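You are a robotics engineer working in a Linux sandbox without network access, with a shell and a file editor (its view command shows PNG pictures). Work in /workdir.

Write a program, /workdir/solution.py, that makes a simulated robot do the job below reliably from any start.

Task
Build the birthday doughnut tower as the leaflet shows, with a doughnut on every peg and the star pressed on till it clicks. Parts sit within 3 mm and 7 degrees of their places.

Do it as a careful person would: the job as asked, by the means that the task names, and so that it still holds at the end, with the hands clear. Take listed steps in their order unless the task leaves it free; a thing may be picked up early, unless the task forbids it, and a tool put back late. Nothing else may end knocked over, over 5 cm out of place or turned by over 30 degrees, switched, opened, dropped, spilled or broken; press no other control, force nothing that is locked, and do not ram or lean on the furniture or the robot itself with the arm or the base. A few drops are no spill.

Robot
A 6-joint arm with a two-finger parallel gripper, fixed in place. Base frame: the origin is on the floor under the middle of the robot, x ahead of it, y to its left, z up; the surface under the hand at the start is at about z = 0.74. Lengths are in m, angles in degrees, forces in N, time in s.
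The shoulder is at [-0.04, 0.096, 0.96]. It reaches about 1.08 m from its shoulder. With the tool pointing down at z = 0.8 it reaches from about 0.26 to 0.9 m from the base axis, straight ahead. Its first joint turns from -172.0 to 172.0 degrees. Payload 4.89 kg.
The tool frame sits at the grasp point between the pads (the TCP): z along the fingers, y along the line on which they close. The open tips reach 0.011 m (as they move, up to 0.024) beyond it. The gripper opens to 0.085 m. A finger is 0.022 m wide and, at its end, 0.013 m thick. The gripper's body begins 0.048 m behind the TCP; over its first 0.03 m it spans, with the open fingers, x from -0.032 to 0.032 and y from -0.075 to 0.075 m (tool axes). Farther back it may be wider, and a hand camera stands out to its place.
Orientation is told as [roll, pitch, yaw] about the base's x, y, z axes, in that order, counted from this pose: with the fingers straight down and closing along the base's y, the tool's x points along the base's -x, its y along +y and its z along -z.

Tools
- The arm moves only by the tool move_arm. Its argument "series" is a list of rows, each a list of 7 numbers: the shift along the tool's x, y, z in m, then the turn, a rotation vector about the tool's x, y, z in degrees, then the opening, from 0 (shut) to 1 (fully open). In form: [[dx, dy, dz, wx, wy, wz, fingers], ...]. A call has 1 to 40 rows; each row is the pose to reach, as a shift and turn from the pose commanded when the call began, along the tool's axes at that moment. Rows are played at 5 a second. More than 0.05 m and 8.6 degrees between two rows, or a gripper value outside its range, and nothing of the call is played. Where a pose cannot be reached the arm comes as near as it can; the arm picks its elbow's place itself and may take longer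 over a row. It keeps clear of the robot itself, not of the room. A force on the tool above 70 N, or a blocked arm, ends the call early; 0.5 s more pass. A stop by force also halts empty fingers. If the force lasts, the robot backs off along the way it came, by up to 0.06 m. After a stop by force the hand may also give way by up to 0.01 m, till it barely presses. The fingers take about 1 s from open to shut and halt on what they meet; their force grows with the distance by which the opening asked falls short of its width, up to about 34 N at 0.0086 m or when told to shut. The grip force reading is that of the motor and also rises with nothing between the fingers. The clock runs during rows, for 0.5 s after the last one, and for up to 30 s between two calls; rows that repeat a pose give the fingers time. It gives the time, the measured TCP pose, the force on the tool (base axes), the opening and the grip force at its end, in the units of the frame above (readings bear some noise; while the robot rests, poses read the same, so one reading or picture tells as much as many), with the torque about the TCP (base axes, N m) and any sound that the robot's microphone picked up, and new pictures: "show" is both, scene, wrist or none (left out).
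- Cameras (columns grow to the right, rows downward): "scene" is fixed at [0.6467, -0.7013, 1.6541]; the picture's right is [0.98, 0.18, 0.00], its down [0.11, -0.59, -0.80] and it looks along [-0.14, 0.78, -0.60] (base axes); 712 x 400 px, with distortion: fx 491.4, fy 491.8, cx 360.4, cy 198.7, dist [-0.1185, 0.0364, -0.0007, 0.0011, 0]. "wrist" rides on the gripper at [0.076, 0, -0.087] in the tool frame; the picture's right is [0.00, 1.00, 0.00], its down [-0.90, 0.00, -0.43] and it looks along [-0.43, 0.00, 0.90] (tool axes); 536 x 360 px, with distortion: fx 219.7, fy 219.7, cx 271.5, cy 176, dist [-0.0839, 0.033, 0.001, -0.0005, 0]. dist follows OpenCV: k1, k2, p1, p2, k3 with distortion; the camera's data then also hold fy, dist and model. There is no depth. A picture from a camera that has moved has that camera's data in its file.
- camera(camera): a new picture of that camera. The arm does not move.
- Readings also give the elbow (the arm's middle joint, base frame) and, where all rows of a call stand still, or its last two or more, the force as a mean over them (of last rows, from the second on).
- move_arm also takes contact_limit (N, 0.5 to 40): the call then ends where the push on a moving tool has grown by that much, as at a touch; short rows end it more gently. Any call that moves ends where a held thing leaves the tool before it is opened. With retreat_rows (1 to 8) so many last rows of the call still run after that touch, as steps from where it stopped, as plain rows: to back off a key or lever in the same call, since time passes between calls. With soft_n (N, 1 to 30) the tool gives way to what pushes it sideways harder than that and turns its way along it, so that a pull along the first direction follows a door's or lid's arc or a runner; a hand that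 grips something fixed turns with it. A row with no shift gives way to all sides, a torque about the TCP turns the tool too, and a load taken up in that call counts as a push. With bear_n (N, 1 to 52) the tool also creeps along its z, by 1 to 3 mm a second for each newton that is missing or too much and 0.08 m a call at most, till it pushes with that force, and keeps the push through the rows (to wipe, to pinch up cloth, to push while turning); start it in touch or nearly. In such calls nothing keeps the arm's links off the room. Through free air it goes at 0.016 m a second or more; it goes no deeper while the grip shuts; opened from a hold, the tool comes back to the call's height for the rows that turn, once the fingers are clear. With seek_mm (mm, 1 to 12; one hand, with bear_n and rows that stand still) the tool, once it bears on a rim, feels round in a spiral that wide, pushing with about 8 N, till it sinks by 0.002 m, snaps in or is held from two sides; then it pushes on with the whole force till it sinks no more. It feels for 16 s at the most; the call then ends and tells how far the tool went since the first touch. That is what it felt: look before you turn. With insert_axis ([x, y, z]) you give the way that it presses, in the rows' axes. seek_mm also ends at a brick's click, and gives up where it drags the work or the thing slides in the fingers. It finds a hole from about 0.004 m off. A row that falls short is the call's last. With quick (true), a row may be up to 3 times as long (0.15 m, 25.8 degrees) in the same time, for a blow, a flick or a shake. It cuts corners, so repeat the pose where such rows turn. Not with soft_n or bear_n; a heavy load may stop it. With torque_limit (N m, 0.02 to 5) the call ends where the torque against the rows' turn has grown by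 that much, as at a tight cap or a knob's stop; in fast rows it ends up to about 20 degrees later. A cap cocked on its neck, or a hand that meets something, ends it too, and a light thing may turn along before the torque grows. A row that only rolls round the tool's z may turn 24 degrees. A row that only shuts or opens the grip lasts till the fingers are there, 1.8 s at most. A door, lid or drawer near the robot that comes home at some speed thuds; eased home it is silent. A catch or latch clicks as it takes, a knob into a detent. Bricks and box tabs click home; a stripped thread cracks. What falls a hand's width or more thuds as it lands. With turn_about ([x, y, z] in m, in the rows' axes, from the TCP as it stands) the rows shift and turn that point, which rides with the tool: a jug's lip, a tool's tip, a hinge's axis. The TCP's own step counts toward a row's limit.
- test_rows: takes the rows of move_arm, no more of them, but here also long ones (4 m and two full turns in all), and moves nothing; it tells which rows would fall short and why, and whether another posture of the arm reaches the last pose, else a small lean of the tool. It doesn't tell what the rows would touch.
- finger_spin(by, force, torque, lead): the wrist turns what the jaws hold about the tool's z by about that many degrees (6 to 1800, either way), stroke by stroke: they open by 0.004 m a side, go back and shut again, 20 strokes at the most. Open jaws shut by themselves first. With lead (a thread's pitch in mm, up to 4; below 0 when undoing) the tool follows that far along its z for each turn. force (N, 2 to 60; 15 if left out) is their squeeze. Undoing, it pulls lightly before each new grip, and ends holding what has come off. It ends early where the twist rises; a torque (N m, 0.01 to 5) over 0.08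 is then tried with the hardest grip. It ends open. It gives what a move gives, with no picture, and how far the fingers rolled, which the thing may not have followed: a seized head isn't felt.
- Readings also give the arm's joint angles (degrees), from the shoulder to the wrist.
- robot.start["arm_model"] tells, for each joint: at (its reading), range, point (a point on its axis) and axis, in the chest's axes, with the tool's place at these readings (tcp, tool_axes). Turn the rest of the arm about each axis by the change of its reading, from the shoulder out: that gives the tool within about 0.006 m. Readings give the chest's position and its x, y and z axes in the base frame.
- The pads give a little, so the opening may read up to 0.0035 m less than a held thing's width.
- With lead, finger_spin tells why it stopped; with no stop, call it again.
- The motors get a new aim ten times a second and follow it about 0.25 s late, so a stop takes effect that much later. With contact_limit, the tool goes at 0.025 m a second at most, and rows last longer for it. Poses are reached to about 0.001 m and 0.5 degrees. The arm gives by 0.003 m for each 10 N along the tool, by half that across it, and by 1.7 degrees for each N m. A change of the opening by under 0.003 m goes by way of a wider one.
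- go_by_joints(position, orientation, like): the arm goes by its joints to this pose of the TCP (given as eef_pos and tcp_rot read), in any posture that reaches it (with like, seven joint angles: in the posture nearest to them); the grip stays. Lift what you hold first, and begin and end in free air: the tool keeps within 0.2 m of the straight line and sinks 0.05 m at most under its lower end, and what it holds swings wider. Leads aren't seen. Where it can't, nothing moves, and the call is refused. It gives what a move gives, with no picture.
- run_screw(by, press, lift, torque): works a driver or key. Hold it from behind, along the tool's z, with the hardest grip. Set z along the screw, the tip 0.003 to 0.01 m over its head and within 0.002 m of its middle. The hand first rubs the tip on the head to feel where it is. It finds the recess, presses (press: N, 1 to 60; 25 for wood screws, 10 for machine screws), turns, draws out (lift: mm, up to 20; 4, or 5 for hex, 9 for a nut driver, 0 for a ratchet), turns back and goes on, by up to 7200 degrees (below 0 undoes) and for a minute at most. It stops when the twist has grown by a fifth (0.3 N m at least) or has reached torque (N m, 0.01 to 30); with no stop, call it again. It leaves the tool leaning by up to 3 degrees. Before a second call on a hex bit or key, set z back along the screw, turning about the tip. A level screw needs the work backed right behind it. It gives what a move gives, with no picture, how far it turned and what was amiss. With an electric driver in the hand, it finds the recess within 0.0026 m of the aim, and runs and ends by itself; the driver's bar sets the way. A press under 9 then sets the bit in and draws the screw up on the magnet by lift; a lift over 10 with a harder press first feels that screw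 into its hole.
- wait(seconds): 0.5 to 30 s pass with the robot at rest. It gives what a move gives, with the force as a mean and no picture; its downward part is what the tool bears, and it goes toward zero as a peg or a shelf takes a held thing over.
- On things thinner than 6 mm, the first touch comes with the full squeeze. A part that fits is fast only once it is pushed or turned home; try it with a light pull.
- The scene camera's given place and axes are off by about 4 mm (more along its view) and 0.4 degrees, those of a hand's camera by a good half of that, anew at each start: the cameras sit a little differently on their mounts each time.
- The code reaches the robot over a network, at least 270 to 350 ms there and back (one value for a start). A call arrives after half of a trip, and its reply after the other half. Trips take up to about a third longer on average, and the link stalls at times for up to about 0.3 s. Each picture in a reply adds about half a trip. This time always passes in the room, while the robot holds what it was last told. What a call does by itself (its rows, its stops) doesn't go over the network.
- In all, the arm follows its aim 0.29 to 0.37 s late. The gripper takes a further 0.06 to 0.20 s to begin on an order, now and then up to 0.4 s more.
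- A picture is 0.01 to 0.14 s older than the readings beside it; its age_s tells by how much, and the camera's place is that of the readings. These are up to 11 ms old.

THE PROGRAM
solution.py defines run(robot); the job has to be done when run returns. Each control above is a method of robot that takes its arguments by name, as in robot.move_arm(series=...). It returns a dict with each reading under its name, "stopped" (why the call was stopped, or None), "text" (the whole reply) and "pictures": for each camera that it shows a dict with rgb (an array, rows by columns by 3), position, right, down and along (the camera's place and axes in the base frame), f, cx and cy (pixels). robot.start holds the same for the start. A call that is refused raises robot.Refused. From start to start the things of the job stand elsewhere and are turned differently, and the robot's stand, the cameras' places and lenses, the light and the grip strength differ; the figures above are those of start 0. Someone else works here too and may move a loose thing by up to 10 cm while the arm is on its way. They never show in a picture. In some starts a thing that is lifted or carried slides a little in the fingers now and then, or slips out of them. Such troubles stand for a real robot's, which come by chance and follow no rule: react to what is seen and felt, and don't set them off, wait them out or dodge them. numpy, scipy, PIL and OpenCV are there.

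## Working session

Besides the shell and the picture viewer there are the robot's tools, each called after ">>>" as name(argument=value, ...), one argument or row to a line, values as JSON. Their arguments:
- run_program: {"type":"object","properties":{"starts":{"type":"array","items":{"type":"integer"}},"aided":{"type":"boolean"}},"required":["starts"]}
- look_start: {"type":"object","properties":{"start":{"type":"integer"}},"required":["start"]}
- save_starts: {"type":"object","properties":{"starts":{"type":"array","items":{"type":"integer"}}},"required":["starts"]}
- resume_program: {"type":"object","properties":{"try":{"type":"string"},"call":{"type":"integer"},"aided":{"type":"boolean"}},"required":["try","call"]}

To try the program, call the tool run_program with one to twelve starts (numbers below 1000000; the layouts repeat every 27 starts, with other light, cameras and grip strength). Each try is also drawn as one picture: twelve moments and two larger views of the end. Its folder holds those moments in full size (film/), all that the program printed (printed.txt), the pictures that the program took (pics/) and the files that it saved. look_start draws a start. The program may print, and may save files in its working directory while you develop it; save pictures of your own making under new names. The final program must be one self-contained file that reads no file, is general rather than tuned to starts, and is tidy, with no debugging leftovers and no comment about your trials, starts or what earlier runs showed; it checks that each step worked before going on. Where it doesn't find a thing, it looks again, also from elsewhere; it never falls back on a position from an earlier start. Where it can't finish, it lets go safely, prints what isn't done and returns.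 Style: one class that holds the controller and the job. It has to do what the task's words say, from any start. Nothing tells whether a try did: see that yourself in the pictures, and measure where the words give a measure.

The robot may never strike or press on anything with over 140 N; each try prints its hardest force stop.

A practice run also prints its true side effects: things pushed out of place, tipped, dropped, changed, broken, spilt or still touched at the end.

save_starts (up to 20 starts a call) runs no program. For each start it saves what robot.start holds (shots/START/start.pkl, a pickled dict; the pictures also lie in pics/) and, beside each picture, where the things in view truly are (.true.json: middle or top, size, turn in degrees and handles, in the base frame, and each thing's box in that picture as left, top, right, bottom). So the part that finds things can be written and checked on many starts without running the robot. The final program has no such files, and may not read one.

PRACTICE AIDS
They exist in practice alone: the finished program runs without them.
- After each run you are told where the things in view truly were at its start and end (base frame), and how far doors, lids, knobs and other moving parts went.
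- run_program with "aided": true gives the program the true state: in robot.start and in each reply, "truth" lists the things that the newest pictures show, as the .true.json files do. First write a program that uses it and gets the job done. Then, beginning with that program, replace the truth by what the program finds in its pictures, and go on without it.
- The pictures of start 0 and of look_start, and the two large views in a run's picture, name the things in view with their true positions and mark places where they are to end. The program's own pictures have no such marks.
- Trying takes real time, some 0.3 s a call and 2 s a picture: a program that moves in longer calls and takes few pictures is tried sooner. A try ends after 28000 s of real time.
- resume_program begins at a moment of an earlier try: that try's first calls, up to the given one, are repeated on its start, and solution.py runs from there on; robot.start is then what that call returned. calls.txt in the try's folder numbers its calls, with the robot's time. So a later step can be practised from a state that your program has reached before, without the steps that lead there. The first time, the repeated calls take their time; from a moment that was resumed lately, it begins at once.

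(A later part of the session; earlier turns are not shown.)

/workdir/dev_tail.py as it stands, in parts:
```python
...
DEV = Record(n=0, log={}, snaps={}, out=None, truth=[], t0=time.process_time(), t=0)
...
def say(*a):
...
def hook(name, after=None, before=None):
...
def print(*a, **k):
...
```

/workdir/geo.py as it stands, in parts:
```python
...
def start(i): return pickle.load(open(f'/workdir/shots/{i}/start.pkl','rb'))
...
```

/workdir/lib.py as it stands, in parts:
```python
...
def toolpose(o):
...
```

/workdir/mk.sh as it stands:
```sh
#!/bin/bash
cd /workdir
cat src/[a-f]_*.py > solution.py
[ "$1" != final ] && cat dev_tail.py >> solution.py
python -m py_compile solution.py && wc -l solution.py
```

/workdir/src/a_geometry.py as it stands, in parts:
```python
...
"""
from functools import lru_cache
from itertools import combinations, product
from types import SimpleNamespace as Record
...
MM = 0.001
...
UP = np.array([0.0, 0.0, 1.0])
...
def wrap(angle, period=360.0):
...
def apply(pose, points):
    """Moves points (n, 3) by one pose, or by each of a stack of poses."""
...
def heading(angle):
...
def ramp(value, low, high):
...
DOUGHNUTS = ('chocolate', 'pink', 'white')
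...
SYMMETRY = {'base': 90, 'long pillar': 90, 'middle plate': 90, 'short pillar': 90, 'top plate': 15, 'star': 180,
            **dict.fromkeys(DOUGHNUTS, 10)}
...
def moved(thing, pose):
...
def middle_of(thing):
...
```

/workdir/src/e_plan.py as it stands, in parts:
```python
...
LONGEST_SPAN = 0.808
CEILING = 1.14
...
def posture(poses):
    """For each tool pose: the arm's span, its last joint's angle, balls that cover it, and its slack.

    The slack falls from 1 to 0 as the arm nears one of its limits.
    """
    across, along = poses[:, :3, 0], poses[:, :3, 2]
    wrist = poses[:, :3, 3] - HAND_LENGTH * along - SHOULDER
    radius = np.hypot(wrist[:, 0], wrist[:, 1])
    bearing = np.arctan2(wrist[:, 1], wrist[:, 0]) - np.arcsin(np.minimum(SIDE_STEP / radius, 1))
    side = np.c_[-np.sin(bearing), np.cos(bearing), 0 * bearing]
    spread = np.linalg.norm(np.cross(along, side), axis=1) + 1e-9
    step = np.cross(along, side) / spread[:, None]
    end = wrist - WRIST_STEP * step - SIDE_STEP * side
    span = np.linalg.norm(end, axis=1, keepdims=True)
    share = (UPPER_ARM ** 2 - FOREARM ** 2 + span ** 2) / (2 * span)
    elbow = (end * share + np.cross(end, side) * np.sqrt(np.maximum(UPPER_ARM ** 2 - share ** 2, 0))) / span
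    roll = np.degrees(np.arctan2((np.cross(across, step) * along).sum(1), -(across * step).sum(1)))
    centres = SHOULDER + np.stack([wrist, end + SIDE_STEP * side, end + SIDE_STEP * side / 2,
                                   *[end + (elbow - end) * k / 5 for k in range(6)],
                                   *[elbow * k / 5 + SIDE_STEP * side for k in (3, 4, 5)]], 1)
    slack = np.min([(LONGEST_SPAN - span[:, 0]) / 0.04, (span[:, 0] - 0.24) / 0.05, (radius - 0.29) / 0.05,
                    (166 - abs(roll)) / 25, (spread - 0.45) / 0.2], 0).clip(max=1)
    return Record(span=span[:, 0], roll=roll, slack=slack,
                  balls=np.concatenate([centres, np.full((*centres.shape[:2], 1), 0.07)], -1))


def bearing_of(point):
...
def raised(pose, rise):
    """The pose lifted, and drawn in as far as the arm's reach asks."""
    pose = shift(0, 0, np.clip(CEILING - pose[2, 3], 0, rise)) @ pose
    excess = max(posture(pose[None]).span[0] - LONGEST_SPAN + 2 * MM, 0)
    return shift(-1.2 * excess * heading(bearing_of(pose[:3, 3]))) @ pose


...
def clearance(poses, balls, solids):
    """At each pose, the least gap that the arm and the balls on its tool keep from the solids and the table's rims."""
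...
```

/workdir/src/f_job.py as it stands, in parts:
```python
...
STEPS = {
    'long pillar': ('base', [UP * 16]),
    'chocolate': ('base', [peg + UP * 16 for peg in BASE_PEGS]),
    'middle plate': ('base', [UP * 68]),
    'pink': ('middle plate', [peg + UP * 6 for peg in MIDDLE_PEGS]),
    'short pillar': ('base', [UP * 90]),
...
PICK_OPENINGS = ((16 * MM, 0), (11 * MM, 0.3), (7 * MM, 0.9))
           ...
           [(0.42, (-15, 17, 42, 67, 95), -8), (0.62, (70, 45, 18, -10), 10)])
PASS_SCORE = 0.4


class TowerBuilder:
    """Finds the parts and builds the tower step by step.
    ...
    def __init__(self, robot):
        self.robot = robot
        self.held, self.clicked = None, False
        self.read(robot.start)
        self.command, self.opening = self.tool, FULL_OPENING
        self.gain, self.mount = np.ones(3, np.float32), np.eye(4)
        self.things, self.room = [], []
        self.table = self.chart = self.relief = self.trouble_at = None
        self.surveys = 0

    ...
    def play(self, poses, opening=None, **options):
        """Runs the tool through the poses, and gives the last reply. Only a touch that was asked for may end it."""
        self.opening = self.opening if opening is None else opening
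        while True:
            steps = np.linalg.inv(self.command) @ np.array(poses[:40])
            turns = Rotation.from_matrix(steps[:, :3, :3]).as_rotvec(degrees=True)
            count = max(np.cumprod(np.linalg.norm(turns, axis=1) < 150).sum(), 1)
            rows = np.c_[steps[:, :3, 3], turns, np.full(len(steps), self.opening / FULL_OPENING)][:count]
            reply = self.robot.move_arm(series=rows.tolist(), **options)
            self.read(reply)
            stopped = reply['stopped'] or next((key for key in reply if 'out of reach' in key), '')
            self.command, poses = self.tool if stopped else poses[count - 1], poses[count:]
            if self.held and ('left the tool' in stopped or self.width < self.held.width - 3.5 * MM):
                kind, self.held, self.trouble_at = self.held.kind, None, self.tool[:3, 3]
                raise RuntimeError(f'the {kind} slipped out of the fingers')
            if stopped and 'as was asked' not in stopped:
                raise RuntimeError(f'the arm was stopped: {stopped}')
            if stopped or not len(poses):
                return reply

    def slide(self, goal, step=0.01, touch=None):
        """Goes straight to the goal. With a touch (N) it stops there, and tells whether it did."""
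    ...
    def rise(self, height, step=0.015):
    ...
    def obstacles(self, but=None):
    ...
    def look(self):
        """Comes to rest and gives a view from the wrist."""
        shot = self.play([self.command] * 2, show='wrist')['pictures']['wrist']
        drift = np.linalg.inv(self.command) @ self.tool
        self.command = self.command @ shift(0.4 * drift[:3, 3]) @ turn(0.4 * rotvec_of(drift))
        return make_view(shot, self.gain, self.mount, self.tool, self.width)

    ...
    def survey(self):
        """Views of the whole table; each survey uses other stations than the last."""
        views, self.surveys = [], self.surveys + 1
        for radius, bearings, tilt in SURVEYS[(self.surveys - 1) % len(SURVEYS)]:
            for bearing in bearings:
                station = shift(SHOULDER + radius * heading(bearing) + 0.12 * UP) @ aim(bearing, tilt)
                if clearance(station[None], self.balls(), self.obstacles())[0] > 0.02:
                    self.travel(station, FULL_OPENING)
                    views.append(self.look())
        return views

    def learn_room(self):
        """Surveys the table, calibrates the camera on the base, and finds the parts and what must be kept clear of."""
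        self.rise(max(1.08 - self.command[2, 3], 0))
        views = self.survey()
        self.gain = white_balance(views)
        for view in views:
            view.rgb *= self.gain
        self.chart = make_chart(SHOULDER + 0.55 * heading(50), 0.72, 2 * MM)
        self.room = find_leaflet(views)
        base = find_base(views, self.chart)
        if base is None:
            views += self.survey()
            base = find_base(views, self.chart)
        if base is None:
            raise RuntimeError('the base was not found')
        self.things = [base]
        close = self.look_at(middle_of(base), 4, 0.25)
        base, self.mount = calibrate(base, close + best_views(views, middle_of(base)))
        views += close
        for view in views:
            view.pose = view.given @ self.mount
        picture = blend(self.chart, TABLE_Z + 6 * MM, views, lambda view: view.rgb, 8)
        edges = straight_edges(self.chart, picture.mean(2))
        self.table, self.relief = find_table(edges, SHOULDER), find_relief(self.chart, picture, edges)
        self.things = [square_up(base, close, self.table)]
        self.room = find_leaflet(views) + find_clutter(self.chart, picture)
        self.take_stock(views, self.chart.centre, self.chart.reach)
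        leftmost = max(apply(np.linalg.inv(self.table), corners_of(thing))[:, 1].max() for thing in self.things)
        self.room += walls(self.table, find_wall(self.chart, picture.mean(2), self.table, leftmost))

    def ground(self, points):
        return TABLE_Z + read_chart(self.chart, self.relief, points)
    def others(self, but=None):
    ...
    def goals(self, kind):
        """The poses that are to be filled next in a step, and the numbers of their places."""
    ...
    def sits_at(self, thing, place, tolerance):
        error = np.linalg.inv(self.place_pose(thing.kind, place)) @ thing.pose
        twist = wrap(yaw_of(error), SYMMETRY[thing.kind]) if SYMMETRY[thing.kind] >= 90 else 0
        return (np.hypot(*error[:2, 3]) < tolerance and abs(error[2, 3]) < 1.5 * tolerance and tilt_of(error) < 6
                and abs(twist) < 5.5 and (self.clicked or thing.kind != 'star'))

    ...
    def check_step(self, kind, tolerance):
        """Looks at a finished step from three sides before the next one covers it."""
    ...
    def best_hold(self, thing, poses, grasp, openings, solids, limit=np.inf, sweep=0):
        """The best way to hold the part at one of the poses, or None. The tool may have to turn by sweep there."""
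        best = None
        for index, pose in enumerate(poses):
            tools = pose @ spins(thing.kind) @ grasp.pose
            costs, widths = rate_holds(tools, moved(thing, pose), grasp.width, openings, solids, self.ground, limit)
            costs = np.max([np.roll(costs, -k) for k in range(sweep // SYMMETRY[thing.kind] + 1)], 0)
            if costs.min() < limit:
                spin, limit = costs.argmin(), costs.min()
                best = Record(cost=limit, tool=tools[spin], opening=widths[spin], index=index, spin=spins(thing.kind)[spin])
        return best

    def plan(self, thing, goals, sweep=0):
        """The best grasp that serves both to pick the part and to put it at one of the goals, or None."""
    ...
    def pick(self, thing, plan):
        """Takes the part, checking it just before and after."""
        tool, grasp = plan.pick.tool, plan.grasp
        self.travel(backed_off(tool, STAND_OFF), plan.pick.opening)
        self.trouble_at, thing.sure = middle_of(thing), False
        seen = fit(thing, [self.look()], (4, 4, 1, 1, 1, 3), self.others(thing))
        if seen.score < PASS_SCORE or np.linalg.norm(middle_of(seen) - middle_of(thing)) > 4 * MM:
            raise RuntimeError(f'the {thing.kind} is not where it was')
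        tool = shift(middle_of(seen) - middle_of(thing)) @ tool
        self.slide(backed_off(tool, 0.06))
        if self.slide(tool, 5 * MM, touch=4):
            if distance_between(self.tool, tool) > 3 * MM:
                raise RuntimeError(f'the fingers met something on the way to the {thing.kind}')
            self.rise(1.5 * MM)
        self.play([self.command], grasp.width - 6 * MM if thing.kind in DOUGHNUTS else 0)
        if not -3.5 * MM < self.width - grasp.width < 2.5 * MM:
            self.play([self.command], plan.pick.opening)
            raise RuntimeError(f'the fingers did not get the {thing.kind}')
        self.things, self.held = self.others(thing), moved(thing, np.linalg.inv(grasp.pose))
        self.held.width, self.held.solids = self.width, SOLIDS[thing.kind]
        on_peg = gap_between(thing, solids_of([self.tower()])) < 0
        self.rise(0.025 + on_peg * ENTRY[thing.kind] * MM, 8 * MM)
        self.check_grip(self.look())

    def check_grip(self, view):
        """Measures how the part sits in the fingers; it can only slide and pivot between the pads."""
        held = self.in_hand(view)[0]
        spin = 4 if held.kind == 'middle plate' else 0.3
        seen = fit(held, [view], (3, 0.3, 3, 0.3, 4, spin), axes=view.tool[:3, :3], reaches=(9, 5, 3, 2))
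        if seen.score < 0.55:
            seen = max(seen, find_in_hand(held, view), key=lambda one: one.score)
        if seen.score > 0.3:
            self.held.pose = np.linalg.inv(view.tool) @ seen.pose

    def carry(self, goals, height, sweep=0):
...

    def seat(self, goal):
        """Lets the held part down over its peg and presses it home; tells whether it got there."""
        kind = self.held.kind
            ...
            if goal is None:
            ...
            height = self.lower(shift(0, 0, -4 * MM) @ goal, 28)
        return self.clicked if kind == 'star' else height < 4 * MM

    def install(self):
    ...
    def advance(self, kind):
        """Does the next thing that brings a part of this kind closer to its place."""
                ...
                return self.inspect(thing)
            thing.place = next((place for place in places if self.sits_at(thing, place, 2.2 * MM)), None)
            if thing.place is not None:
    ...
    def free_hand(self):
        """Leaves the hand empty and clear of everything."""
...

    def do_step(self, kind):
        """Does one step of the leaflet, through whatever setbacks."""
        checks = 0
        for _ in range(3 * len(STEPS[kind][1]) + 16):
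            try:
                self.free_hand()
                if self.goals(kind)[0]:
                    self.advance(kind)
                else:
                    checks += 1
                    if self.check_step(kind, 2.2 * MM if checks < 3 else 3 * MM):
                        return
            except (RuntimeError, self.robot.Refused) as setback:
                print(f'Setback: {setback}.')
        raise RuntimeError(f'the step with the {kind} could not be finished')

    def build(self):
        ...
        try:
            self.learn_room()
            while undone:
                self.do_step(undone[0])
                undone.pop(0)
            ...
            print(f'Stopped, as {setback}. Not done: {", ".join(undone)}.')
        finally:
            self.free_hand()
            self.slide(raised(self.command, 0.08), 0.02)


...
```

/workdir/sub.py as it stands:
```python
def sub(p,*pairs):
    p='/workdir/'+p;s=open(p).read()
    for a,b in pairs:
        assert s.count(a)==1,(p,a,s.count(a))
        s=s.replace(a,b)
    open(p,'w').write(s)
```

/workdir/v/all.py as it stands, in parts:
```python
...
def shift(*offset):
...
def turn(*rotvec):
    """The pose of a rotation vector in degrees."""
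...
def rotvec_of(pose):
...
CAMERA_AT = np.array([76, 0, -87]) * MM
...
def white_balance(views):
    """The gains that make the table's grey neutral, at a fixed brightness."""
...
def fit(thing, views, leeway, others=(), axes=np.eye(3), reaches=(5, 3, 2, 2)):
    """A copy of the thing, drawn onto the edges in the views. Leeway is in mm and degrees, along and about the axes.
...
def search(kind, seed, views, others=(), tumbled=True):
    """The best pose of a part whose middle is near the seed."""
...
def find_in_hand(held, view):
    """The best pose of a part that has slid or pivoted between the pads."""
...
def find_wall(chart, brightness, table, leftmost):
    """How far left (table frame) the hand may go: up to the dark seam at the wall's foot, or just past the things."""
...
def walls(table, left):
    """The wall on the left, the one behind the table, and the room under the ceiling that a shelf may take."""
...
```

```bash
cd /workdir && cat > t16.py <<'E'
from lib import *
d=pickle.load(open('runs/010_start0/dev.pkl','rb')); log=d['log']
cmd=toolpose(log[0])
show=set(range(69,78))|set(range(84,93))|set(range(149,157))|set(range(184,194))
for n in range(1,200):
    o=log[n]; T=toolpose(o); r=np.array(o['args']['series'][-1])
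    goal=cmd@shift(r[:3])@turn(r[3:6])
    if o['stopped']: cmd=T
    else: cmd=goal
    if n in show: print(n,len(o['args']['series']),'%.1f'%o['t'],'STOP' if o['stopped'] else '    ',(T-goal)[:3,3]*1000,rotvec_of(T@np.linalg.inv(goal)),o['wrist_force'],o['width'],T[:3,3]*1000, o['args'].get('show',''))
print(log[73]['text'])
E
python t16.py
```

```text
69 2 224.3      [-0.28 -0.15 -0.1 ] [-0.05  0.3  -0.13] [0.1, 1.5, 0.4] 0.055 [193.6 602.7 793.5] wrist
70 18 229.1      [-0.52  0.8   0.9 ] [0.05 0.26 0.19] [0.0, 0.8, 0.4] 0.055 [373.1 314.5 812.3] 
71 2 230.4      [-0.52  0.9   1.1 ] [0.05 0.26 0.19] [-0.7, -0.2, -0.3] 0.055 [373.1 314.6 812.5] wrist
72 3 232.2      [0.35 0.73 0.46] [ 0.   -0.08  0.3 ] [-0.2, -0.7, 0.2] 0.055 [374.5 313.9 806.4] 
73 11 235.3 STOP [ 0.26 -0.26  4.16] [ 0.   -0.08  0.3 ] [0.4, -0.3, 0.7] 0.055 [374.5 312.9 781.1] 
74 1 236.6      [-0.1  0.   0. ] [ 0. -0.  0.] [-0.6, 0.6, -0.7] 0.0644 [374.4 312.9 781.1] 
75 4 238.4      [-0.1   0.58 -0.3 ] [ 0. -0.  0.] [-0.3, 0.1, -0.4] 0.0644 [374.3 313.5 800.8] 
76 5 240.4      [ 0.22  0.6  -0.6 ] [ 0. -0.  0.] [0.3, -0.6, -0.4] 0.0644 [374.3 313.6 865.5] 
77 2 241.7      [ 0.22  0.6  -0.7 ] [ 0. -0.  0.] [-0.3, 0.4, 1.2] 0.0644 [374.3 313.6 865.4] wrist
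84 2 259.3      [-0.08  0.11 -0.66] [ 0.02 -0.13  0.08] [0.3, 0.1, 0.2] 0.0555 [245.8 655.1 793.3] wrist
85 26 265.8      [0.35 0.54 0.46] [ 0.04 -0.11  0.03] [0.6, 0.5, -0.3] 0.0555 [486.2 371.3 811.2] 
86 2 267.1      [0.45 0.44 0.26] [ 0.04 -0.11  0.03] [-0.1, 0.1, -0.6] 0.0555 [486.3 371.2 811. ] wrist
87 3 268.9      [ 0.31  0.45 -0.55] [ 0.11 -0.17  0.06] [-0.3, 0.6, -0.3] 0.0555 [486.6 371.2 804.9] 
88 11 272.0 STOP [-0.46  0.76  3.25] [ 0.11 -0.17  0.06] [-0.8, 0.0, -0.5] 0.0555 [485.8 371.5 779.7] 
89 1 273.3      [-0.  -0.   0.2] [ 0.05 -0.09  0.  ] [0.3, -0.1, 0.1] 0.0644 [485.8 371.5 779.9] 
90 4 275.1      [ 0.14 -0.07  0.4 ] [0. 0. 0.] [0.2, 0.1, -0.6] 0.0644 [485.9 371.4 800.1] 
91 5 277.1      [-0.61 -0.19  1.4 ] [ 0.05 -0.09  0.  ] [0.3, -0.1, -0.6] 0.0644 [485.  371.2 866.1] 
92 2 278.4      [-0.61 -0.19  1.2 ] [0. 0. 0.] [0.0, -0.2, 0.6] 0.0644 [485.  371.2 865.9] wrist
149 2 440.7      [ 1.21  0.55 -1.06] [-0.12 -0.07 -0.3 ] [-0.2, -1.1, -0.3] 0.0551 [-12.6 820.4 789.2] wrist
150 25 450.3      [-0.07 -0.58 -0.47] [-0.06  0.05  0.1 ] [0.1, -0.1, 0.0] 0.0545 [428.  484.7 810.3] 
151 2 451.6      [-0.27 -0.68 -0.57] [-0.06  0.05  0.1 ] [-0.6, 0.0, 0.8] 0.0545 [427.8 484.6 810.2] wrist
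152 3 453.5      [-0.19 -0.52 -0.09] [-0.15  0.12  0.18] [-0.9, 0.4, -0.8] 0.0545 [429.3 485.3 805.2] 
153 11 456.4 STOP [-0.29 -0.05  5.21] [-0.2   0.2   0.18] [-0.1, 1.1, 0.0] 0.0545 [429.2 485.8 781.5] 
154 1 458.0      [-0.   0.1 -0. ] [-0. -0.  0.] [-0.2, 0.1, -0.9] 0.0647 [429.2 485.9 781.5] 
155 4 459.7      [ 0.04 -0.87  0.5 ] [ 0.05 -0.09  0.  ] [-1.8, -1.5, -0.4] 0.0647 [429.3 485.  802. ] 
156 5 461.7      [ 0.44 -0.82  0.5 ] [-0. -0.  0.] [-0.2, 0.3, -0.4] 0.0647 [429.9 485.3 867. ] 
184 5 537.8      [-0.11 -0.28 -0.58] [-0.03  0.24 -0.12] [-0.5, 0.6, 0.1] 0.0553 [356.  890.8 791.2] 
185 2 539.2      [-0.11 -0.28 -0.58] [-0.03  0.24 -0.12] [-0.3, -0.2, 0.8] 0.0553 [356.  890.8 791.2] wrist
186 26 545.7      [-1.17 -1.56  0.12] [-0.26 -0.22 -0.02] [0.6, -0.3, 0.0] 0.0553 [321.6 356.6 811.5] 
187 2 547.0      [-1.07 -1.56  0.22] [-0.26 -0.22 -0.02] [0.0, -0.3, -0.7] 0.0553 [321.7 356.6 811.6] wrist
188 3 548.9      [-0.28 -1.04 -0.62] [-0.01  0.24 -0.12] [0.3, -0.3, 0.5] 0.0553 [322.5 357.5 805.6] 
189 11 551.8 STOP [-0.09  0.11  5.68] [-0.01  0.24 -0.02] [-0.5, 0.5, 0.2] 0.0553 [322.7 358.7 782.9] 
190 1 553.1      [ 0.4 -0.9  0. ] [ 0.  -0.  -0.1] [0.2, 0.2, 0.2] 0.0644 [323.1 357.8 782.9] 
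191 4 554.9      [-0.15 -0.96 -0.1 ] [ 0.  -0.  -0.1] [0.5, 0.5, 0.1] 0.0644 [322.6 357.7 802.8] 
192 5 556.9      [-0.52 -0.11  0.5 ] [ 0. -0.  0.] [0.5, 0.3, 1.2] 0.0644 [322.4 358.4 868.4] 
193 2 558.2      [-0.42 -0.11  0.4 ] [ 0.  -0.  -0.1] [-0.4, 1.0, -0.3] 0.0644 [322.5 358.4 868.3] wrist
t: 235.3
eef_pos: [0.3745, 0.3129, 0.7811]
tcp_rot: [-0.2, -0.1, 29.8]
wrist_force: [0.4, -0.3, 0.7]
ft_torque: [-0.01, 0.03, -0.01]
width: 0.055
grip_force: 19.8
joint angles: [27.4, 17.9, 0.0, 132.8, 150.8, 90.2, -2.4]
elbow: [0.1765, 0.0638, 1.3641]
joints allow a turn about the tool's z of: [170.0, -170.0]
chest position: [0.0, -0.0, 0.96]
chest axes: [[1.0, 0.0, 0.0], [0.0, 1.0, 0.0], [0.0, 0.0, 1.0]]
stopped in row 11: the force on the tool changed by as much as was asked; the commanded pose now lies on the row's line, as far along as the tool got
```

```bash
cd /workdir && cat > e1.py <<'E'
from sub import sub
sub('src/e_plan.py',
("""    slack = np.min([(LONGEST_SPAN - span[:, 0]) / 0.04, (span[:, 0] - 0.24) / 0.05, (radius - 0.29) / 0.05,
                    (166 - abs(roll)) / 25, (spread - 0.45) / 0.2], 0).clip(max=1)
""","""    bend = np.degrees(np.arctan2((np.cross(end - elbow, step) * side).sum(1), ((end - elbow) * step).sum(1)))
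    off_pole = np.cross(elbow, side)[:, 2] + 0.09 - 0.17 * np.maximum(bearing - 1.3, 0)
    slack = np.min([(LONGEST_SPAN - span[:, 0]) / 0.04, (span[:, 0] - 0.24) / 0.05, (radius - 0.29) / 0.05, off_pole / 0.03,
                    (166 - abs(roll)) / 25, (150 - abs(wrap(bend + 13))) / 25, (spread - 0.45) / 0.2], 0).clip(max=1)
"""),
("""    The slack falls from 1 to 0 as the arm nears one of its limits.
""","""    The slack falls from 1 to 0 as the arm nears one of its limits, or its elbow the pole behind it.
"""),
("""    \"\"\"The pose lifted, and drawn in as far as the arm's reach asks.\"\"\"
    pose = shift(0, 0, np.clip(CEILING - pose[2, 3], 0, rise)) @ pose
    excess = max(posture(pose[None]).span[0] - LONGEST_SPAN + 2 * MM, 0)
    return shift(-1.2 * excess * heading(bearing_of(pose[:3, 3]))) @ pose
""","""    \"\"\"The pose lifted, and moved in or out as far as the arm's limits ask.\"\"\"
    aside = np.array(sorted(range(-120, 121, 5), key=abs)) * MM
    poses = np.repeat(pose[None], len(aside), 0)
    poses[:, :3, 3] += aside[:, None] * heading(bearing_of(pose[:3, 3])) + UP * np.clip(CEILING - pose[2, 3], 0, rise)
    return poses[np.argmax(posture(poses).slack > 0)]
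"""),
("""    return Record(span=span[:, 0], roll=roll, slack=slack,
                  balls=np.concatenate([centres, np.full((*centres.shape[:2], 1), 0.07)], -1))""",
"""    return Record(roll=roll, slack=slack, balls=np.concatenate([centres, np.full((*centres.shape[:2], 1), 0.07)], -1))"""),
("the arm's span, its last joint's angle, balls that cover it, and its slack","the angle of the arm's last joint, balls that cover the arm, and its slack"),
)
sub('src/f_job.py',
("""        self.things, self.room = [], []
""","""        self.things, self.room, self.mishaps = [], [], []
"""),
("self.command @ shift(0.4 * drift[:3, 3]) @ turn(0.4 * rotvec_of(drift))","self.command @ shift(0.2 * drift[:3, 3]) @ turn(0.2 * rotvec_of(drift))"),
("""                if clearance(station[None], self.balls(), self.obstacles())[0] > 0.02:
""","""                station = raised(station, 0)
                if clearance(station[None], self.balls(), self.obstacles())[0] > 0.02:
"""),
("""        self.rise(max(1.08 - self.command[2, 3], 0))
        views = self.survey()
        self.gain = white_balance(views)
        for view in views:
            view.rgb *= self.gain
""","""        self.slide(raised(self.command, 1.08 - self.command[2, 3]), 0.02)
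        self.things, views = [], self.survey()
        gain = white_balance(views)
        self.gain = self.gain * gain
        for view in views:
            view.rgb *= gain
"""),
("""            costs = np.max([np.roll(costs, -k) for k in range(sweep // SYMMETRY[thing.kind] + 1)], 0)
""","""            costs = np.max([np.roll(costs, -k) for k in range(sweep // SYMMETRY[thing.kind] + 1)], 0)
            for mishap in self.mishaps:
                costs += 1.5 * ramp(-np.linalg.norm(apply(tools, TELLTALES) - apply(mishap, TELLTALES), axis=2).max(1), -0.06, 0)
"""),
("""PASS_SCORE = 0.4
""","""PASS_SCORE = 0.4
# Points on the tool by which two of its poses are told apart.
TELLTALES = np.array([[0, 0, 0], [0.06, 0, 0], [0, 0, -0.1]])
"""),
("""                raise RuntimeError(f'the fingers met something on the way to the {thing.kind}')
""","""                self.mishaps.append(tool)
                raise RuntimeError(f'the fingers met something on the way to the {thing.kind}')
"""),
("""            self.play([self.command], plan.pick.opening)
            raise RuntimeError(f'the fingers did not get the {thing.kind}')
        self.things, self.held = self.others(thing), moved(thing, np.linalg.inv(grasp.pose))
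""","""            self.mishaps.append(tool)
            self.play([self.command], plan.pick.opening)
            raise RuntimeError(f'the fingers did not get the {thing.kind}')
        miss = (np.linalg.inv(self.tool) @ tool)[:3, 3] * [1, 0, 1]
        self.things, self.held = self.others(thing), moved(thing, shift(miss) @ np.linalg.inv(grasp.pose))
"""),
("""            if stopped and 'as was asked' not in stopped:
""","""            if stopped and 'as was asked' not in stopped:
                self.mishaps.append(steps_from @ steps[-1])
"""),
("""            steps = np.linalg.inv(self.command) @ np.array(poses[:40])
""","""            steps_from = self.command
            steps = np.linalg.inv(self.command) @ np.array(poses[:40])
"""),
("""        return self.clicked if kind == 'star' else height < 4 * MM
""","""        if kind in DOUGHNUTS and height < 4 * MM:
            self.centre_on(goal)
        return self.clicked if kind == 'star' else height < 4 * MM
"""),
("""    def seat(self, goal):
""","""    def centre_on(self, goal):
        \"\"\"Centres a doughnut that has touched down. The touch tells how far from the camera it really is.\"\"\"
        held = self.tool @ self.held.pose
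        sight = held[:3, 3] + UP * 0.015 - apply(self.tool, CAMERA_AT[None])[0]
        self.held.pose = np.linalg.inv(self.tool) @ shift(0.8 * sight * (goal - held)[2, 3] / sight[2]) @ held
        for _ in range(3):
            miss = (goal - self.tool @ self.held.pose)[:3, 3]
            if np.hypot(*miss[:2]) < 0.7 * MM:
                break
            self.slide(shift(*miss[:2], miss[2] + 0.5 * MM) @ self.command)

    def seat(self, goal):
"""),
("self.sits_at(thing, place, 2.2 * MM)), None)","self.sits_at(thing, place, 1.6 * MM)), None)"),
("2.2 * MM if checks < 3 else 3 * MM","(2 if checks < 3 else 2.6) * MM"),
("abs(error[2, 3]) < 1.5 * tolerance","abs(error[2, 3]) < tolerance + 1.5 * MM"),
("""            self.learn_room()
            while undone:
""","""            self.persist(self.learn_room, 3, 'the parts could not be made out')
            while undone:
"""),
("""        finally:
            self.free_hand()
            self.slide(raised(self.command, 0.08), 0.02)
""","""        with suppress(RuntimeError, self.robot.Refused):
            self.free_hand()
            self.slide(raised(self.command, 0.08), 0.02)
"""),
("""    def do_step(self, kind):
        \"\"\"Does one step of the leaflet, through whatever setbacks.\"\"\"
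        checks = 0
        for _ in range(3 * len(STEPS[kind][1]) + 16):
            try:
                self.free_hand()
                if self.goals(kind)[0]:
                    self.advance(kind)
                else:
                    checks += 1
                    if self.check_step(kind, (2 if checks < 3 else 2.6) * MM):
                        return
            except (RuntimeError, self.robot.Refused) as setback:
                print(f'Setback: {setback}.')
        raise RuntimeError(f'the step with the {kind} could not be finished')
""","""    def persist(self, action, tries, failure):
        \"\"\"Repeats an action, through whatever setbacks, till it tells that it is done.\"\"\"
        for _ in range(tries):
            try:
                self.free_hand()
                if action():
                    return
            except (RuntimeError, self.robot.Refused) as setback:
                print(f'Setback: {setback}.')
        raise RuntimeError(failure)

    def do_step(self, kind):
        \"\"\"Does one step of the leaflet. The first checks of it are stricter than the later ones.\"\"\"
        tolerances = chain((2 * MM, 2 * MM), repeat(2.6 * MM))

        def work():
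            if self.goals(kind)[0]:
                self.advance(kind)
                return False
            return self.check_step(kind, next(tolerances))

        self.mishaps = []
        self.persist(work, 4 * len(STEPS[kind][1]) + 20, f'the step with the {kind} could not be finished')
"""),
("""        self.room += walls(self.table, find_wall(self.chart, picture.mean(2), self.table, leftmost))
""","""        self.room += walls(self.table, find_wall(self.chart, picture.mean(2), self.table, leftmost))
        return True
"""),
("""        seen = fit(held, [view], (3, 0.3, 3, 0.3, 4, spin), axes=view.tool[:3, :3], reaches=(9, 5, 3, 2))
        if seen.score < 0.55:
            seen = max(seen, find_in_hand(held, view), key=lambda one: one.score)
        if seen.score > 0.3:
            self.held.pose = np.linalg.inv(view.tool) @ seen.pose
""","""        seen = fit(held, [view], (1, 1, 3, 0.3, 4, spin), axes=view.tool[:3, :3], reaches=(9, 5, 3, 2))
        if seen.score < 0.55:
            seen = max(seen, find_in_hand(held, view), key=lambda one: one.score)
        if seen.score > 0.3:
            sideways = (middle_of(seen) - middle_of(held)) @ view.tool[:3, 1]
            self.held.pose = shift(0, -sideways, 0) @ np.linalg.inv(view.tool) @ seen.pose
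"""),
)
sub('src/a_geometry.py',("from functools import lru_cache\nfrom itertools import combinations, product","from contextlib import suppress\nfrom functools import lru_cache\nfrom itertools import chain, combinations, product, repeat"))
E
python e1.py && python - <<'E'
from lib import *
import re
for s in (0,8):
  out=pickle.load(open(f'runs/011_start{s}/tests.pkl','rb'))
  for i,(P,r) in enumerate(out):
    m=re.search(r'\(row (\d+): ([^;]*);([^;)]*)',r['text'])
    if m and 'joint 6' not in m[2]: print('%.2f'%posture(P).slack[int(m[1])-1],end=' ')
print()
for f in sorted(glob.glob('shots/*/start.pkl')):
    o=pickle.load(open(f,'rb')); print('%.2f'%posture(toolpose(o)[None]).slack[0],end=' ')
E
```

```text
-4.90 -4.90 -4.90 -4.90 -4.90 -4.90 -3.47 -1.62 -1.62 -1.04 -1.64 -1.47 -1.11 -1.47 -1.29 -1.40 -0.85 1.00 -4.90 -4.90 -4.90 -4.90 -4.90 -4.90 -3.47 -1.62 -1.62 -1.04 -1.64 -1.47 -1.11 -1.47 -1.29 -1.72 -0.85 -0.95 -1.15 1.00 -1.49 -1.05 -1.08 -1.07 -0.99 -0.93 
1.00 1.00 1.00 1.00 1.00 1.00 0.56 1.00 1.00 1.00 1.00 0.67 1.00 1.00 1.00 1.00 1.00 1.00 1.00 1.00 1.00 1.00 1.00 1.00 1.00 1.00 1.00 0.58 1.00 1.00 -0.07 
```

```bash
cd /workdir && cat > e2.py <<'E'
from sub import sub
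sub('src/e_plan.py',("[:, 2] + 0.09 - 0.17","[:, 2] + 0.105 - 0.17"))
sub('src/f_job.py',
("""                self.mishaps.append(steps_from @ steps[-1])
""",""),("""            steps_from = self.command
""",""),
("""                self.mishaps.append(tool)
                raise RuntimeError(f'the fingers met""","""                raise RuntimeError(f'the fingers met"""),
("""            self.mishaps.append(tool)
            self.play""","""            self.play"""),
("""        tool, grasp = plan.pick.tool, plan.grasp
""","""        tool, grasp = plan.pick.tool, plan.grasp
        self.tried.append(tool)
"""),
("self.things, self.room, self.mishaps = [], [], []","self.things, self.room, self.tried = [], [], []"),
("        self.mishaps = []\n","        self.tried = []\n"),
("""            for mishap in self.mishaps:
                costs += 1.5 * ramp(-np.linalg.norm(apply(tools, TELLTALES) - apply(mishap, TELLTALES), axis=2).max(1), -0.06, 0)
""","""            for tried in self.tried if openings is PICK_OPENINGS else ():
                costs += ramp(-np.linalg.norm(apply(tools, TELLTALES) - apply(tried, TELLTALES), axis=2).max(1), -0.05, 0)
"""),
)
E
python e2.py && cat >> dev_tail.py <<'E'
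hook('centre_on', lambda s, r, b, goal: say('  centred after %d' % (DEV.n - b), (s.tool @ s.held.pose - goal)[:3, 3] * 1000), lambda s, g: DEV.n)
E
./mk.sh
```

```text
1600 solution.py
```

>>> run_program(
  starts=[1,8,13,20,5,11],
  aided=true,
)

```text
start 1: the program ran to its end; ended at 2422 s after 838 calls; force stops 0; side effects: tower white on the floor; tower top is still touched; picture: runs/012_start1/film.png
truly, at the start (base frame, m): round tower base middle [0.509, 0.382, 0.758], turned -45.0 degrees; long pillar middle [0.699, 0.432, 0.783], turned -140.0 degrees; middle plate middle [0.757, 0.255, 0.762], turned -45.0 degrees; short pillar middle [0.488, 0.164, 0.752], turned 168.0 degrees; top plate middle [0.615, 0.091, 0.788], turned 137.0 degrees; chocolate doughnut middle [0.196, 0.566, 0.755], turned -172.0 degrees; chocolate doughnut middle [0.301, 0.566, 0.755], turned 93.0 degrees; chocolate doughnut middle [0.41, 0.923, 0.751], turned -49.0 degrees; chocolate doughnut middle [0.458, 0.619, 0.755], turned -150.0 degrees; chocolate doughnut middle [0.301, 0.462, 0.755], turned -66.0 degrees; chocolate doughnut middle [0.341, 0.707, 0.755], turned -14.0 degrees; chocolate doughnut middle [0.196, 0.671, 0.755], turned -13.0 degrees; chocolate doughnut middle [0.114, 0.746, 0.751], turned 128.0 degrees; pink doughnut middle [0.144, 0.619, 0.755], turned 135.0 degrees; pink doughnut middle [0.353, 0.514, 0.755], turned 146.0 degrees; pink doughnut middle [0.229, 0.903, 0.751], turned 93.0 degrees
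truly, at the end (base frame, m): round tower base middle [0.509, 0.382, 0.758], turned -45.0 degrees; long pillar middle [0.505, 0.379, 0.801], turned -135.0 degrees; middle plate middle [0.502, 0.377, 0.822], turned -45.0 degrees; short pillar middle [0.451, 0.321, 0.817], turned -38.0 degrees; top plate middle [0.171, 0.085, 0.088], turned -162.0 degrees; chocolate doughnut middle [0.591, 0.348, 0.767], turned 131.0 degrees; chocolate doughnut middle [0.473, 0.299, 0.767], turned 27.0 degrees; chocolate doughnut middle [0.593, 0.416, 0.767], turned 177.0 degrees; chocolate doughnut middle [0.474, 0.465, 0.767], turned -171.0 degrees; chocolate doughnut middle [0.426, 0.416, 0.767], turned -124.0 degrees; chocolate doughnut middle [0.427, 0.347, 0.767], turned 20.0 degrees; chocolate doughnut middle [0.543, 0.465, 0.767], turned -80.0 degrees; chocolate doughnut middle [0.543, 0.299, 0.767], turned 72.0 degrees; pink doughnut middle [0.446, 0.375, 0.821], turned 87.0 degrees; pink doughnut middle [0.553, 0.373, 0.831], turned 60.0 degrees; pink doughnut middle [0.503, 0.32, 0.821], turned 95.0 degrees
Setback: the chocolate does not seem to sit in its place.
The white did not go down; trying again.
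The white did not go down; trying again.
The white did not go down; trying again.
Setback: the white cannot be put down as it is held.
The white did not go down; trying again.
The white did not go down; trying again.
The white did not go down; trying again.
The white did not go down; trying again.
The white did not go down; trying again.
Setback: the white does not seem to sit in its place.
Setback: the white does not seem to sit in its place.
Setback: the white is not where it was.
Setback: the white does not seem to sit in its place.
Setback: the white does not seem to sit in its place.
Setback: the white is not where it was.
Setback: the white is not where it was.
Stopped, as the step with the white could not be finished. Not done: white, star.

start 8: the program ran to its end; ended at 1005 s after 332 calls; force stops 0; side effects: none; picture: runs/012_start8/film.png
truly, at the start (base frame, m): round tower base middle [0.59, 0.409, 0.758], turned -48.0 degrees; long pillar middle [0.749, 0.189, 0.792], turned -99.0 degrees; middle plate middle [0.91, 0.267, 0.762], turned -133.0 degrees; short pillar middle [0.669, 0.238, 0.77], turned 144.0 degrees; top plate middle [0.861, 0.053, 0.779], turned 157.0 degrees; chocolate doughnut middle [0.304, 0.911, 0.751], turned 143.0 degrees; chocolate doughnut middle [0.612, 0.794, 0.751], turned -46.0 degrees; chocolate doughnut middle [0.354, 0.759, 0.755], turned -161.0 degrees; chocolate doughnut middle [0.564, 0.654, 0.755], turned -150.0 degrees; chocolate doughnut middle [0.407, 0.497, 0.755], turned -66.0 degrees; chocolate doughnut middle [0.407, 0.811, 0.755], turned 51.0 degrees; chocolate doughnut middle [0.221, 0.77, 0.751], turned -53.0 degrees; chocolate doughnut middle [0.459, 0.654, 0.755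], turned -55.0 degrees; pink doughnut middle [0.25, 0.654, 0.755], turned 135.0 degrees; pink doughnut middle [0.459, 0.549, 0.755], turned 146.0 degrees; pink doughnut middle [0.407, 0.706, 0.755], turned -108.0 degrees
truly, at the end (base frame, m): round tower base middle [0.59, 0.409, 0.758], turned -48.0 degrees; long pillar middle [0.59, 0.408, 0.799], turned -48.0 degrees; middle plate middle [0.91, 0.267, 0.762], turned -133.0 degrees; short pillar middle [0.669, 0.238, 0.77], turned 144.0 degrees; top plate middle [0.861, 0.053, 0.779], turned 157.0 degrees; chocolate doughnut middle [0.506, 0.378, 0.767], turned 143.0 degrees; chocolate doughnut middle [0.664, 0.793, 0.751], turned -47.0 degrees; chocolate doughnut middle [0.62, 0.324, 0.767], turned -141.0 degrees; chocolate doughnut middle [0.628, 0.49, 0.767], turned 116.0 degrees; chocolate doughnut middle [0.509, 0.447, 0.767], turned -39.0 degrees; chocolate doughnut middle [0.56, 0.492, 0.767], turned 87.0 degrees; chocolate doughnut middle [0.671, 0.369, 0.767], turned -102.0 degrees; chocolate doughnut middle [0.552, 0.327, 0.767], turned -118.0 degrees; pink doughnut middle [0.25, 0.654, 0.755], turned 135.0 degrees; pink doughnut middle [0.459, 0.549, 0.755], turned 146.0 degrees; pink doughnut middle [0.407, 0.706, 0.755], turned -108.0 degrees
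Setback: the chocolate is not where it was.
Setback: no way to grasp the chocolate was found.
Setback: no way to grasp the chocolate was found.
Setback: no way to grasp the chocolate was found.
Setback: no way to grasp the chocolate was found.
Setback: no way to grasp the chocolate was found.
Setback: no way to grasp the chocolate was found.
Setback: no way to grasp the chocolate was found.
Setback: no way to grasp the chocolate was found.
Setback: no way to grasp the chocolate was found.
Setback: no way to grasp the chocolate was found.
Setback: no way to grasp the chocolate was found.
Setback: no way to grasp the chocolate was found.
Setback: no way to grasp the chocolate was found.
Setback: no way to grasp the chocolate was found.
Setback: no way to grasp the chocolate was found.
Setback: no way to grasp the chocolate was found.
Setback: no way to grasp the chocolate was found.
Setback: no way to grasp the chocolate was found.
Setback: no way to grasp the chocolate was found.
Stopped, as the step with the chocolate could not be finished. Not done: chocolate, middle plate, pink, short pillar, top plate, white, star.

start 13: the program ran to its end; ended at 1838 s after 657 calls; force stops 0; side effects: none; picture: runs/012_start13/film.png
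truly, at the start (base frame, m): round tower base middle [0.418, 0.447, 0.758], turned -43.0 degrees; long pillar middle [0.639, 0.511, 0.752], turned 120.0 degrees; middle plate middle [0.685, 0.273, 0.762], turned 57.0 degrees; short pillar middle [0.545, 0.208, 0.77], turned 137.0 degrees; top plate middle [0.582, 0.087, 0.783], turned 53.0 degrees; chocolate doughnut middle [0.076, 0.677, 0.755], turned 147.0 degrees; chocolate doughnut middle [0.23, 0.637, 0.755], turned 93.0 degrees; chocolate doughnut middle [0.274, 0.91, 0.751], turned -131.0 degrees; chocolate doughnut middle [0.387, 0.689, 0.755], turned -150.0 degrees; chocolate doughnut middle [0.23, 0.532, 0.755], turned -66.0 degrees; chocolate doughnut middle [0.23, 0.846, 0.755], turned 51.0 degrees; chocolate doughnut middle [0.09, 0.87, 0.751], turned -75.0 degrees; chocolate doughnut middle [0.282, 0.689, 0.755], turned -55.0 degrees; pink doughnut middle [0.035, 0.776, 0.751], turned 76.0 degrees; pink doughnut middle [0.282, 0.585, 0.755], turned 146.0 degrees; pink doughnut middle [0.23, 0.742, 0.755], turned -108.0 degrees
truly, at the end (base frame, m): round tower base middle [0.412, 0.387, 0.758], turned -44.0 degrees; middle plate middle [0.413, 0.387, 0.821], turned 45.0 degrees; top plate middle [0.413, 0.386, 0.899], turned 136.0 degrees; chocolate doughnut middle [0.376, 0.469, 0.767], turned 128.0 degrees; chocolate doughnut middle [0.495, 0.354, 0.767], turned 24.0 degrees; chocolate doughnut middle [0.496, 0.423, 0.767], turned -78.0 degrees; chocolate doughnut middle [0.445, 0.47, 0.767], turned 177.0 degrees; chocolate doughnut middle [0.379, 0.302, 0.767], turned -128.0 degrees; chocolate doughnut middle [0.448, 0.303, 0.767], turned -21.0 degrees; chocolate doughnut middle [0.331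, 0.35, 0.767], turned -64.0 degrees; chocolate doughnut middle [0.329, 0.419, 0.767], turned -98.0 degrees; pink doughnut middle [0.414, 0.44, 0.825], turned 73.0 degrees; pink doughnut middle [0.36, 0.387, 0.825], turned 70.0 degrees; pink doughnut middle [0.465, 0.387, 0.825], turned -148.0 degrees; pink doughnut middle [0.414, 0.333, 0.825], turned 142.0 degrees; white doughnut middle [0.411, 0.388, 0.889], turned -151.0 degrees
The white did not go down; trying again.
Setback: the white does not seem to sit in its place.
Setback: the white cannot be put down as it is held.
The star did not go down; trying again.
The star did not go down; trying again.
The star did not go down; trying again.
The star did not go down; trying again.
The star did not go down; trying again.
The star did not go down; trying again.
Setback: the star would not go into its place.
The tower is built, and the star has clicked.

start 20: the program ran to its end; ended at 4531 s after 1483 calls; force stops 0; side effects: none; picture: runs/012_start20/film.png
truly, at the start (base frame, m): round tower base middle [0.565, 0.364, 0.758], turned -50.0 degrees; long pillar middle [0.601, 0.137, 0.783], turned -132.0 degrees; middle plate middle [0.848, 0.261, 0.762], turned -47.0 degrees; short pillar middle [0.623, 0.119, 0.752], turned 70.0 degrees; top plate middle [0.735, 0.17, 0.788], turned -49.0 degrees; chocolate doughnut middle [0.267, 0.566, 0.755], turned -172.0 degrees; chocolate doughnut middle [0.238, 0.754, 0.751], turned 136.0 degrees; chocolate doughnut middle [0.528, 0.619, 0.755], turned -150.0 degrees; chocolate doughnut middle [0.371, 0.462, 0.755], turned -66.0 degrees; chocolate doughnut middle [0.52, 0.921, 0.751], turned -70.0 degrees; chocolate doughnut middle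 [0.387, 0.908, 0.751], turned 140.0 degrees; chocolate doughnut middle [0.424, 0.619, 0.755], turned -55.0 degrees; pink doughnut middle [0.156, 0.688, 0.751], turned 23.0 degrees; pink doughnut middle [0.452, 0.534, 0.755], turned 65.0 degrees; pink doughnut middle [0.476, 0.829, 0.751], turned 137.0 degrees; pink doughnut middle [0.476, 0.671, 0.755], turned 157.0 degrees
truly, at the end (base frame, m): round tower base middle [0.566, 0.361, 0.758], turned -48.0 degrees; long pillar middle [0.566, 0.361, 0.799], turned -44.0 degrees; middle plate middle [0.566, 0.361, 0.821], turned -41.0 degrees; short pillar middle [0.566, 0.362, 0.851], turned 45.0 degrees; top plate middle [0.316, 0.544, 0.785], turned 33.0 degrees; chocolate doughnut middle [0.645, 0.325, 0.767], turned 127.0 degrees; chocolate doughnut middle [0.604, 0.442, 0.767], turned 142.0 degrees; chocolate doughnut middle [0.535, 0.445, 0.767], turned -173.0 degrees; chocolate doughnut middle [0.595, 0.277, 0.767], turned 121.0 degrees; chocolate doughnut middle [0.485, 0.4, 0.767], turned -37.0 degrees; chocolate doughnut middle [0.65, 0.392, 0.767], turned 133.0 degrees; chocolate doughnut middle [0.481, 0.33, 0.767], turned 179.0 degrees; chocolate doughnut middle [0.526, 0.281, 0.767], turned -85.0 degrees; pink doughnut middle [0.516, 0.359, 0.825], turned 109.0 degrees; pink doughnut middle [0.615, 0.366, 0.825], turned 118.0 degrees; pink doughnut middle [0.571, 0.312, 0.825], turned 141.0 degrees
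 to the chocolate.
Setback: the chocolate does not seem to sit in its place.
Setback: the top plate is not where it was.
Setback: the white is not where it was.
The white did not go down; trying again.
Setback: the white cannot be put down as it is held.
The white did not go down; trying again.
Setback: the white cannot be put down as it is held.
The white did not go down; trying again.
The white did not go down; trying again.
The white did not go down; trying again.
The white did not go down; trying again.
The white did not go down; trying again.
The white did not go down; trying again.
Setback: the white would not go into its place.
Setback: the star cannot be put down as it is held.
Setback: the fingers did not get the star.
The star did not go down; trying again.
The star did not go down; trying again.
The star did not go down; trying again.
The star did not go down; trying again.
The star did not go down; trying again.
The star did not go down; trying again.
Setback: the star would not go into its place.
The star did not go down; trying again.
The star did not go down; trying again.
The star did not go down; trying again.
The star did not go down; trying again.
The star did not go down; trying again.
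The star did not go down; trying again.
Setback: the star would not go into its place.
The star did not go down; trying again.
The star did not go down; trying again.
The star did not go down; trying again.
The star did not go down; trying again.
The star did not go down; trying again.
The star did not go down; trying again.
Setback: the star would not go into its place.
The star did not go down; trying again.
The star did not go down; trying again.
The star did not go down; trying again.
The star did not go down; trying again.
The star did not go down; trying again.
The star did not go down; trying again.
Setback: the star would not go into its place.
The star did not go down; trying again.
The star did not go down; trying again.
The star did not go down; trying again.
The star did not go down; trying again.
The star did not go down; trying again.
Setback: the star does not seem to sit in its place.
The star did not go down; trying again.
The star did not go down; trying again.
The star did not go down; trying again.
The star did not go down; trying again.
The star did not go down; trying again.
The star did not go down; trying again.
Setback: the star would not go into its place.
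Stopped, as the step with the star could not be finished. Not done: star.

start 5: the program ran to its end; ended at 3929 s after 1390 calls; force stops 0; side effects: none; picture: runs/012_start5/film.png
truly, at the start (base frame, m): round tower base middle [0.58, 0.382, 0.758], turned -45.0 degrees; long pillar middle [0.684, 0.097, 0.792], turned -155.0 degrees; middle plate middle [0.828, 0.255, 0.762], turned -45.0 degrees; short pillar middle [0.709, 0.066, 0.77], turned -47.0 degrees; top plate middle [0.793, 0.012, 0.779], turned -57.0 degrees; chocolate doughnut middle [0.267, 0.566, 0.755], turned -172.0 degrees; chocolate doughnut middle [0.371, 0.566, 0.755], turned 93.0 degrees; chocolate doughnut middle [0.319, 0.723, 0.755], turned -161.0 degrees; chocolate doughnut middle [0.498, 0.574, 0.755], turned -147.0 degrees; chocolate doughnut middle [0.371, 0.462, 0.755], turned -66.0 degrees; chocolate doughnut middle [0.491, 0.865, 0.751], turned 102.0 degrees; chocolate doughnut middle [0.275, 0.874, 0.751], turned -4.0 degrees; chocolate doughnut middle [0.424, 0.619, 0.755], turned -55.0 degrees; pink doughnut middle [0.173, 0.748, 0.751], turned 6.0 degrees; pink doughnut middle [0.424, 0.514, 0.755], turned 146.0 degrees; pink doughnut middle [0.371, 0.671, 0.755], turned -108.0 degrees
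truly, at the end (base frame, m): round tower base middle [0.58, 0.382, 0.758], turned -45.0 degrees; middle plate middle [0.574, 0.39, 0.822], turned -45.0 degrees; short pillar middle [0.57, 0.393, 0.852], turned 45.0 degrees; top plate middle [0.527, 0.612, 0.773], turned 164.0 degrees; chocolate doughnut middle [0.614, 0.465, 0.767], turned 129.0 degrees; chocolate doughnut middle [0.663, 0.347, 0.767], turned 32.0 degrees; chocolate doughnut middle [0.495, 0.416, 0.767], turned 140.0 degrees; chocolate doughnut middle [0.545, 0.464, 0.767], turned 130.0 degrees; chocolate doughnut middle [0.495, 0.347, 0.767], turned -47.0 degrees; chocolate doughnut middle [0.663, 0.415, 0.767], turned 152.0 degrees; chocolate doughnut middle [0.545, 0.299, 0.767], turned -104.0 degrees; chocolate doughnut middle [0.613, 0.298, 0.767], turned -43.0 degrees; pink doughnut middle [0.571, 0.446, 0.82], turned 21.0 degrees; pink doughnut middle [0.517, 0.392, 0.82], turned -169.0 degrees; pink doughnut middle [0.623, 0.393, 0.832], turned -136.0 degrees; pink doughnut middle [0.57, 0.34, 0.832], turned -112.0 degrees
Setback: the fingers did not get the chocolate.
The white did not go down; trying again.
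The white did not go down; trying again.
The white did not go down; trying again.
The white did not go down; trying again.
The white did not go down; trying again.
The white did not go down; trying again.
Setback: the white would not go into its place.
The star did not go down; trying again.
The star did not go down; trying again.
The star did not go down; trying again.
The star did not go down; trying again.
The star did not go down; trying again.
The star did not go down; trying again.
Setback: the star would not go into its place.
The star did not go down; trying again.
The star did not go down; trying again.
The star did not go down; trying again.
The star did not go down; trying again.
The star did not go down; trying again.
The star did not go down; trying again.
Setback: the star would not go into its place.
The star did not go down; trying again.
The star did not go down; trying again.
The star did not go down; trying again.
The star did not go down; trying again.
The star did not go down; trying again.
The star did not go down; trying again.
Setback: the star would not go into its place.
The star did not go down; trying again.
The star did not go down; trying again.
The star did not go down; trying again.
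The star did not go down; trying again.
The star did not go down; trying again.
The star did not go down; trying again.
Setback: the star would not go into its place.
The star did not go down; trying again.
The star did not go down; trying again.
The star did not go down; trying again.
The star did not go down; trying again.
The star did not go down; trying again.
The star did not go down; trying again.
Setback: the star would not go into its place.
Setback: the star is not where it was.
The star did not go down; trying again.
The star did not go down; trying again.
Setback: the star cannot be put down as it is held.
Setback: the star cannot be put down as it is held.
The star did not go down; trying again.
The star did not go down; trying again.
The star did not go down; trying again.
The star did not go down; trying again.
Setback: the star does not seem to sit in its place.
Setback: the star cannot be put down as it is held.
Stopped, as the step with the star could not be finished. Not done: star.

start 11: the program ran to its end; ended at 3875 s after 1340 calls; force stops 0; side effects: tower star on the floor; picture: runs/012_start11/film.png
truly, at the start (base frame, m): round tower base middle [0.417, 0.454, 0.758], turned -44.0 degrees; long pillar middle [0.719, 0.429, 0.792], turned -8.0 degrees; middle plate middle [0.784, 0.328, 0.762], turned -42.0 degrees; short pillar middle [0.759, 0.195, 0.752], turned -17.0 degrees; top plate middle [0.649, 0.111, 0.783], turned -19.0 degrees; chocolate doughnut middle [0.345, 0.944, 0.751], turned 136.0 degrees; chocolate doughnut middle [0.23, 0.637, 0.755], turned 93.0 degrees; chocolate doughnut middle [0.177, 0.794, 0.755], turned -161.0 degrees; chocolate doughnut middle [0.387, 0.689, 0.755], turned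 -150.0 degrees; chocolate doughnut middle [0.543, 0.597, 0.751], turned -91.0 degrees; chocolate doughnut middle [0.23, 0.846, 0.755], turned 51.0 degrees; chocolate doughnut middle [0.113, 0.924, 0.751], turned -105.0 degrees; chocolate doughnut middle [0.282, 0.689, 0.755], turned -55.0 degrees; pink doughnut middle [0.035, 0.866, 0.751], turned -139.0 degrees; pink doughnut middle [0.282, 0.585, 0.755], turned 146.0 degrees; pink doughnut middle [0.23, 0.742, 0.755], turned -108.0 degrees
truly, at the end (base frame, m): round tower base middle [0.417, 0.454, 0.758], turned -44.0 degrees; middle plate middle [0.417, 0.454, 0.821], turned -44.0 degrees; short pillar middle [0.417, 0.454, 0.851], turned -43.0 degrees; top plate middle [0.418, 0.454, 0.899], turned 47.0 degrees; chocolate doughnut middle [0.5, 0.489, 0.767], turned -168.0 degrees; chocolate doughnut middle [0.333, 0.486, 0.767], turned 55.0 degrees; chocolate doughnut middle [0.452, 0.371, 0.767], turned -135.0 degrees; chocolate doughnut middle [0.383, 0.37, 0.767], turned 158.0 degrees; chocolate doughnut middle [0.5, 0.42, 0.767], turned -99.0 degrees; chocolate doughnut middle [0.45, 0.536, 0.767], turned 9.0 degrees; chocolate doughnut middle [0.335, 0.418, 0.767], turned -99.0 degrees; chocolate doughnut middle [0.381, 0.536, 0.767], turned -96.0 degrees; pink doughnut middle [0.416, 0.507, 0.825], turned -165.0 degrees; pink doughnut middle [0.47, 0.455, 0.825], turned 79.0 degrees; pink doughnut middle [0.419, 0.4, 0.825], turned -132.0 degrees; pink doughnut middle [0.363, 0.452, 0.825], turned 107.0 degrees
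Setback: the long pillar slipped out of the fingers.
The white did not go down; trying again.
Setback: the white cannot be put down as it is held.
The white did not go down; trying again.
Setback: the white cannot be put down as it is held.
Setback: the white is not where it was.
The white did not go down; trying again.
Setback: the white cannot be put down as it is held.
Setback: the white is not where it was.
The star did not go down; trying again.
The star did not go down; trying again.
The star did not go down; trying again.
The star did not go down; trying again.
The star did not go down; trying again.
The star did not go down; trying again.
Setback: the star would not go into its place.
Stopped, as the step with the star could not be finished. Not done: star.
```

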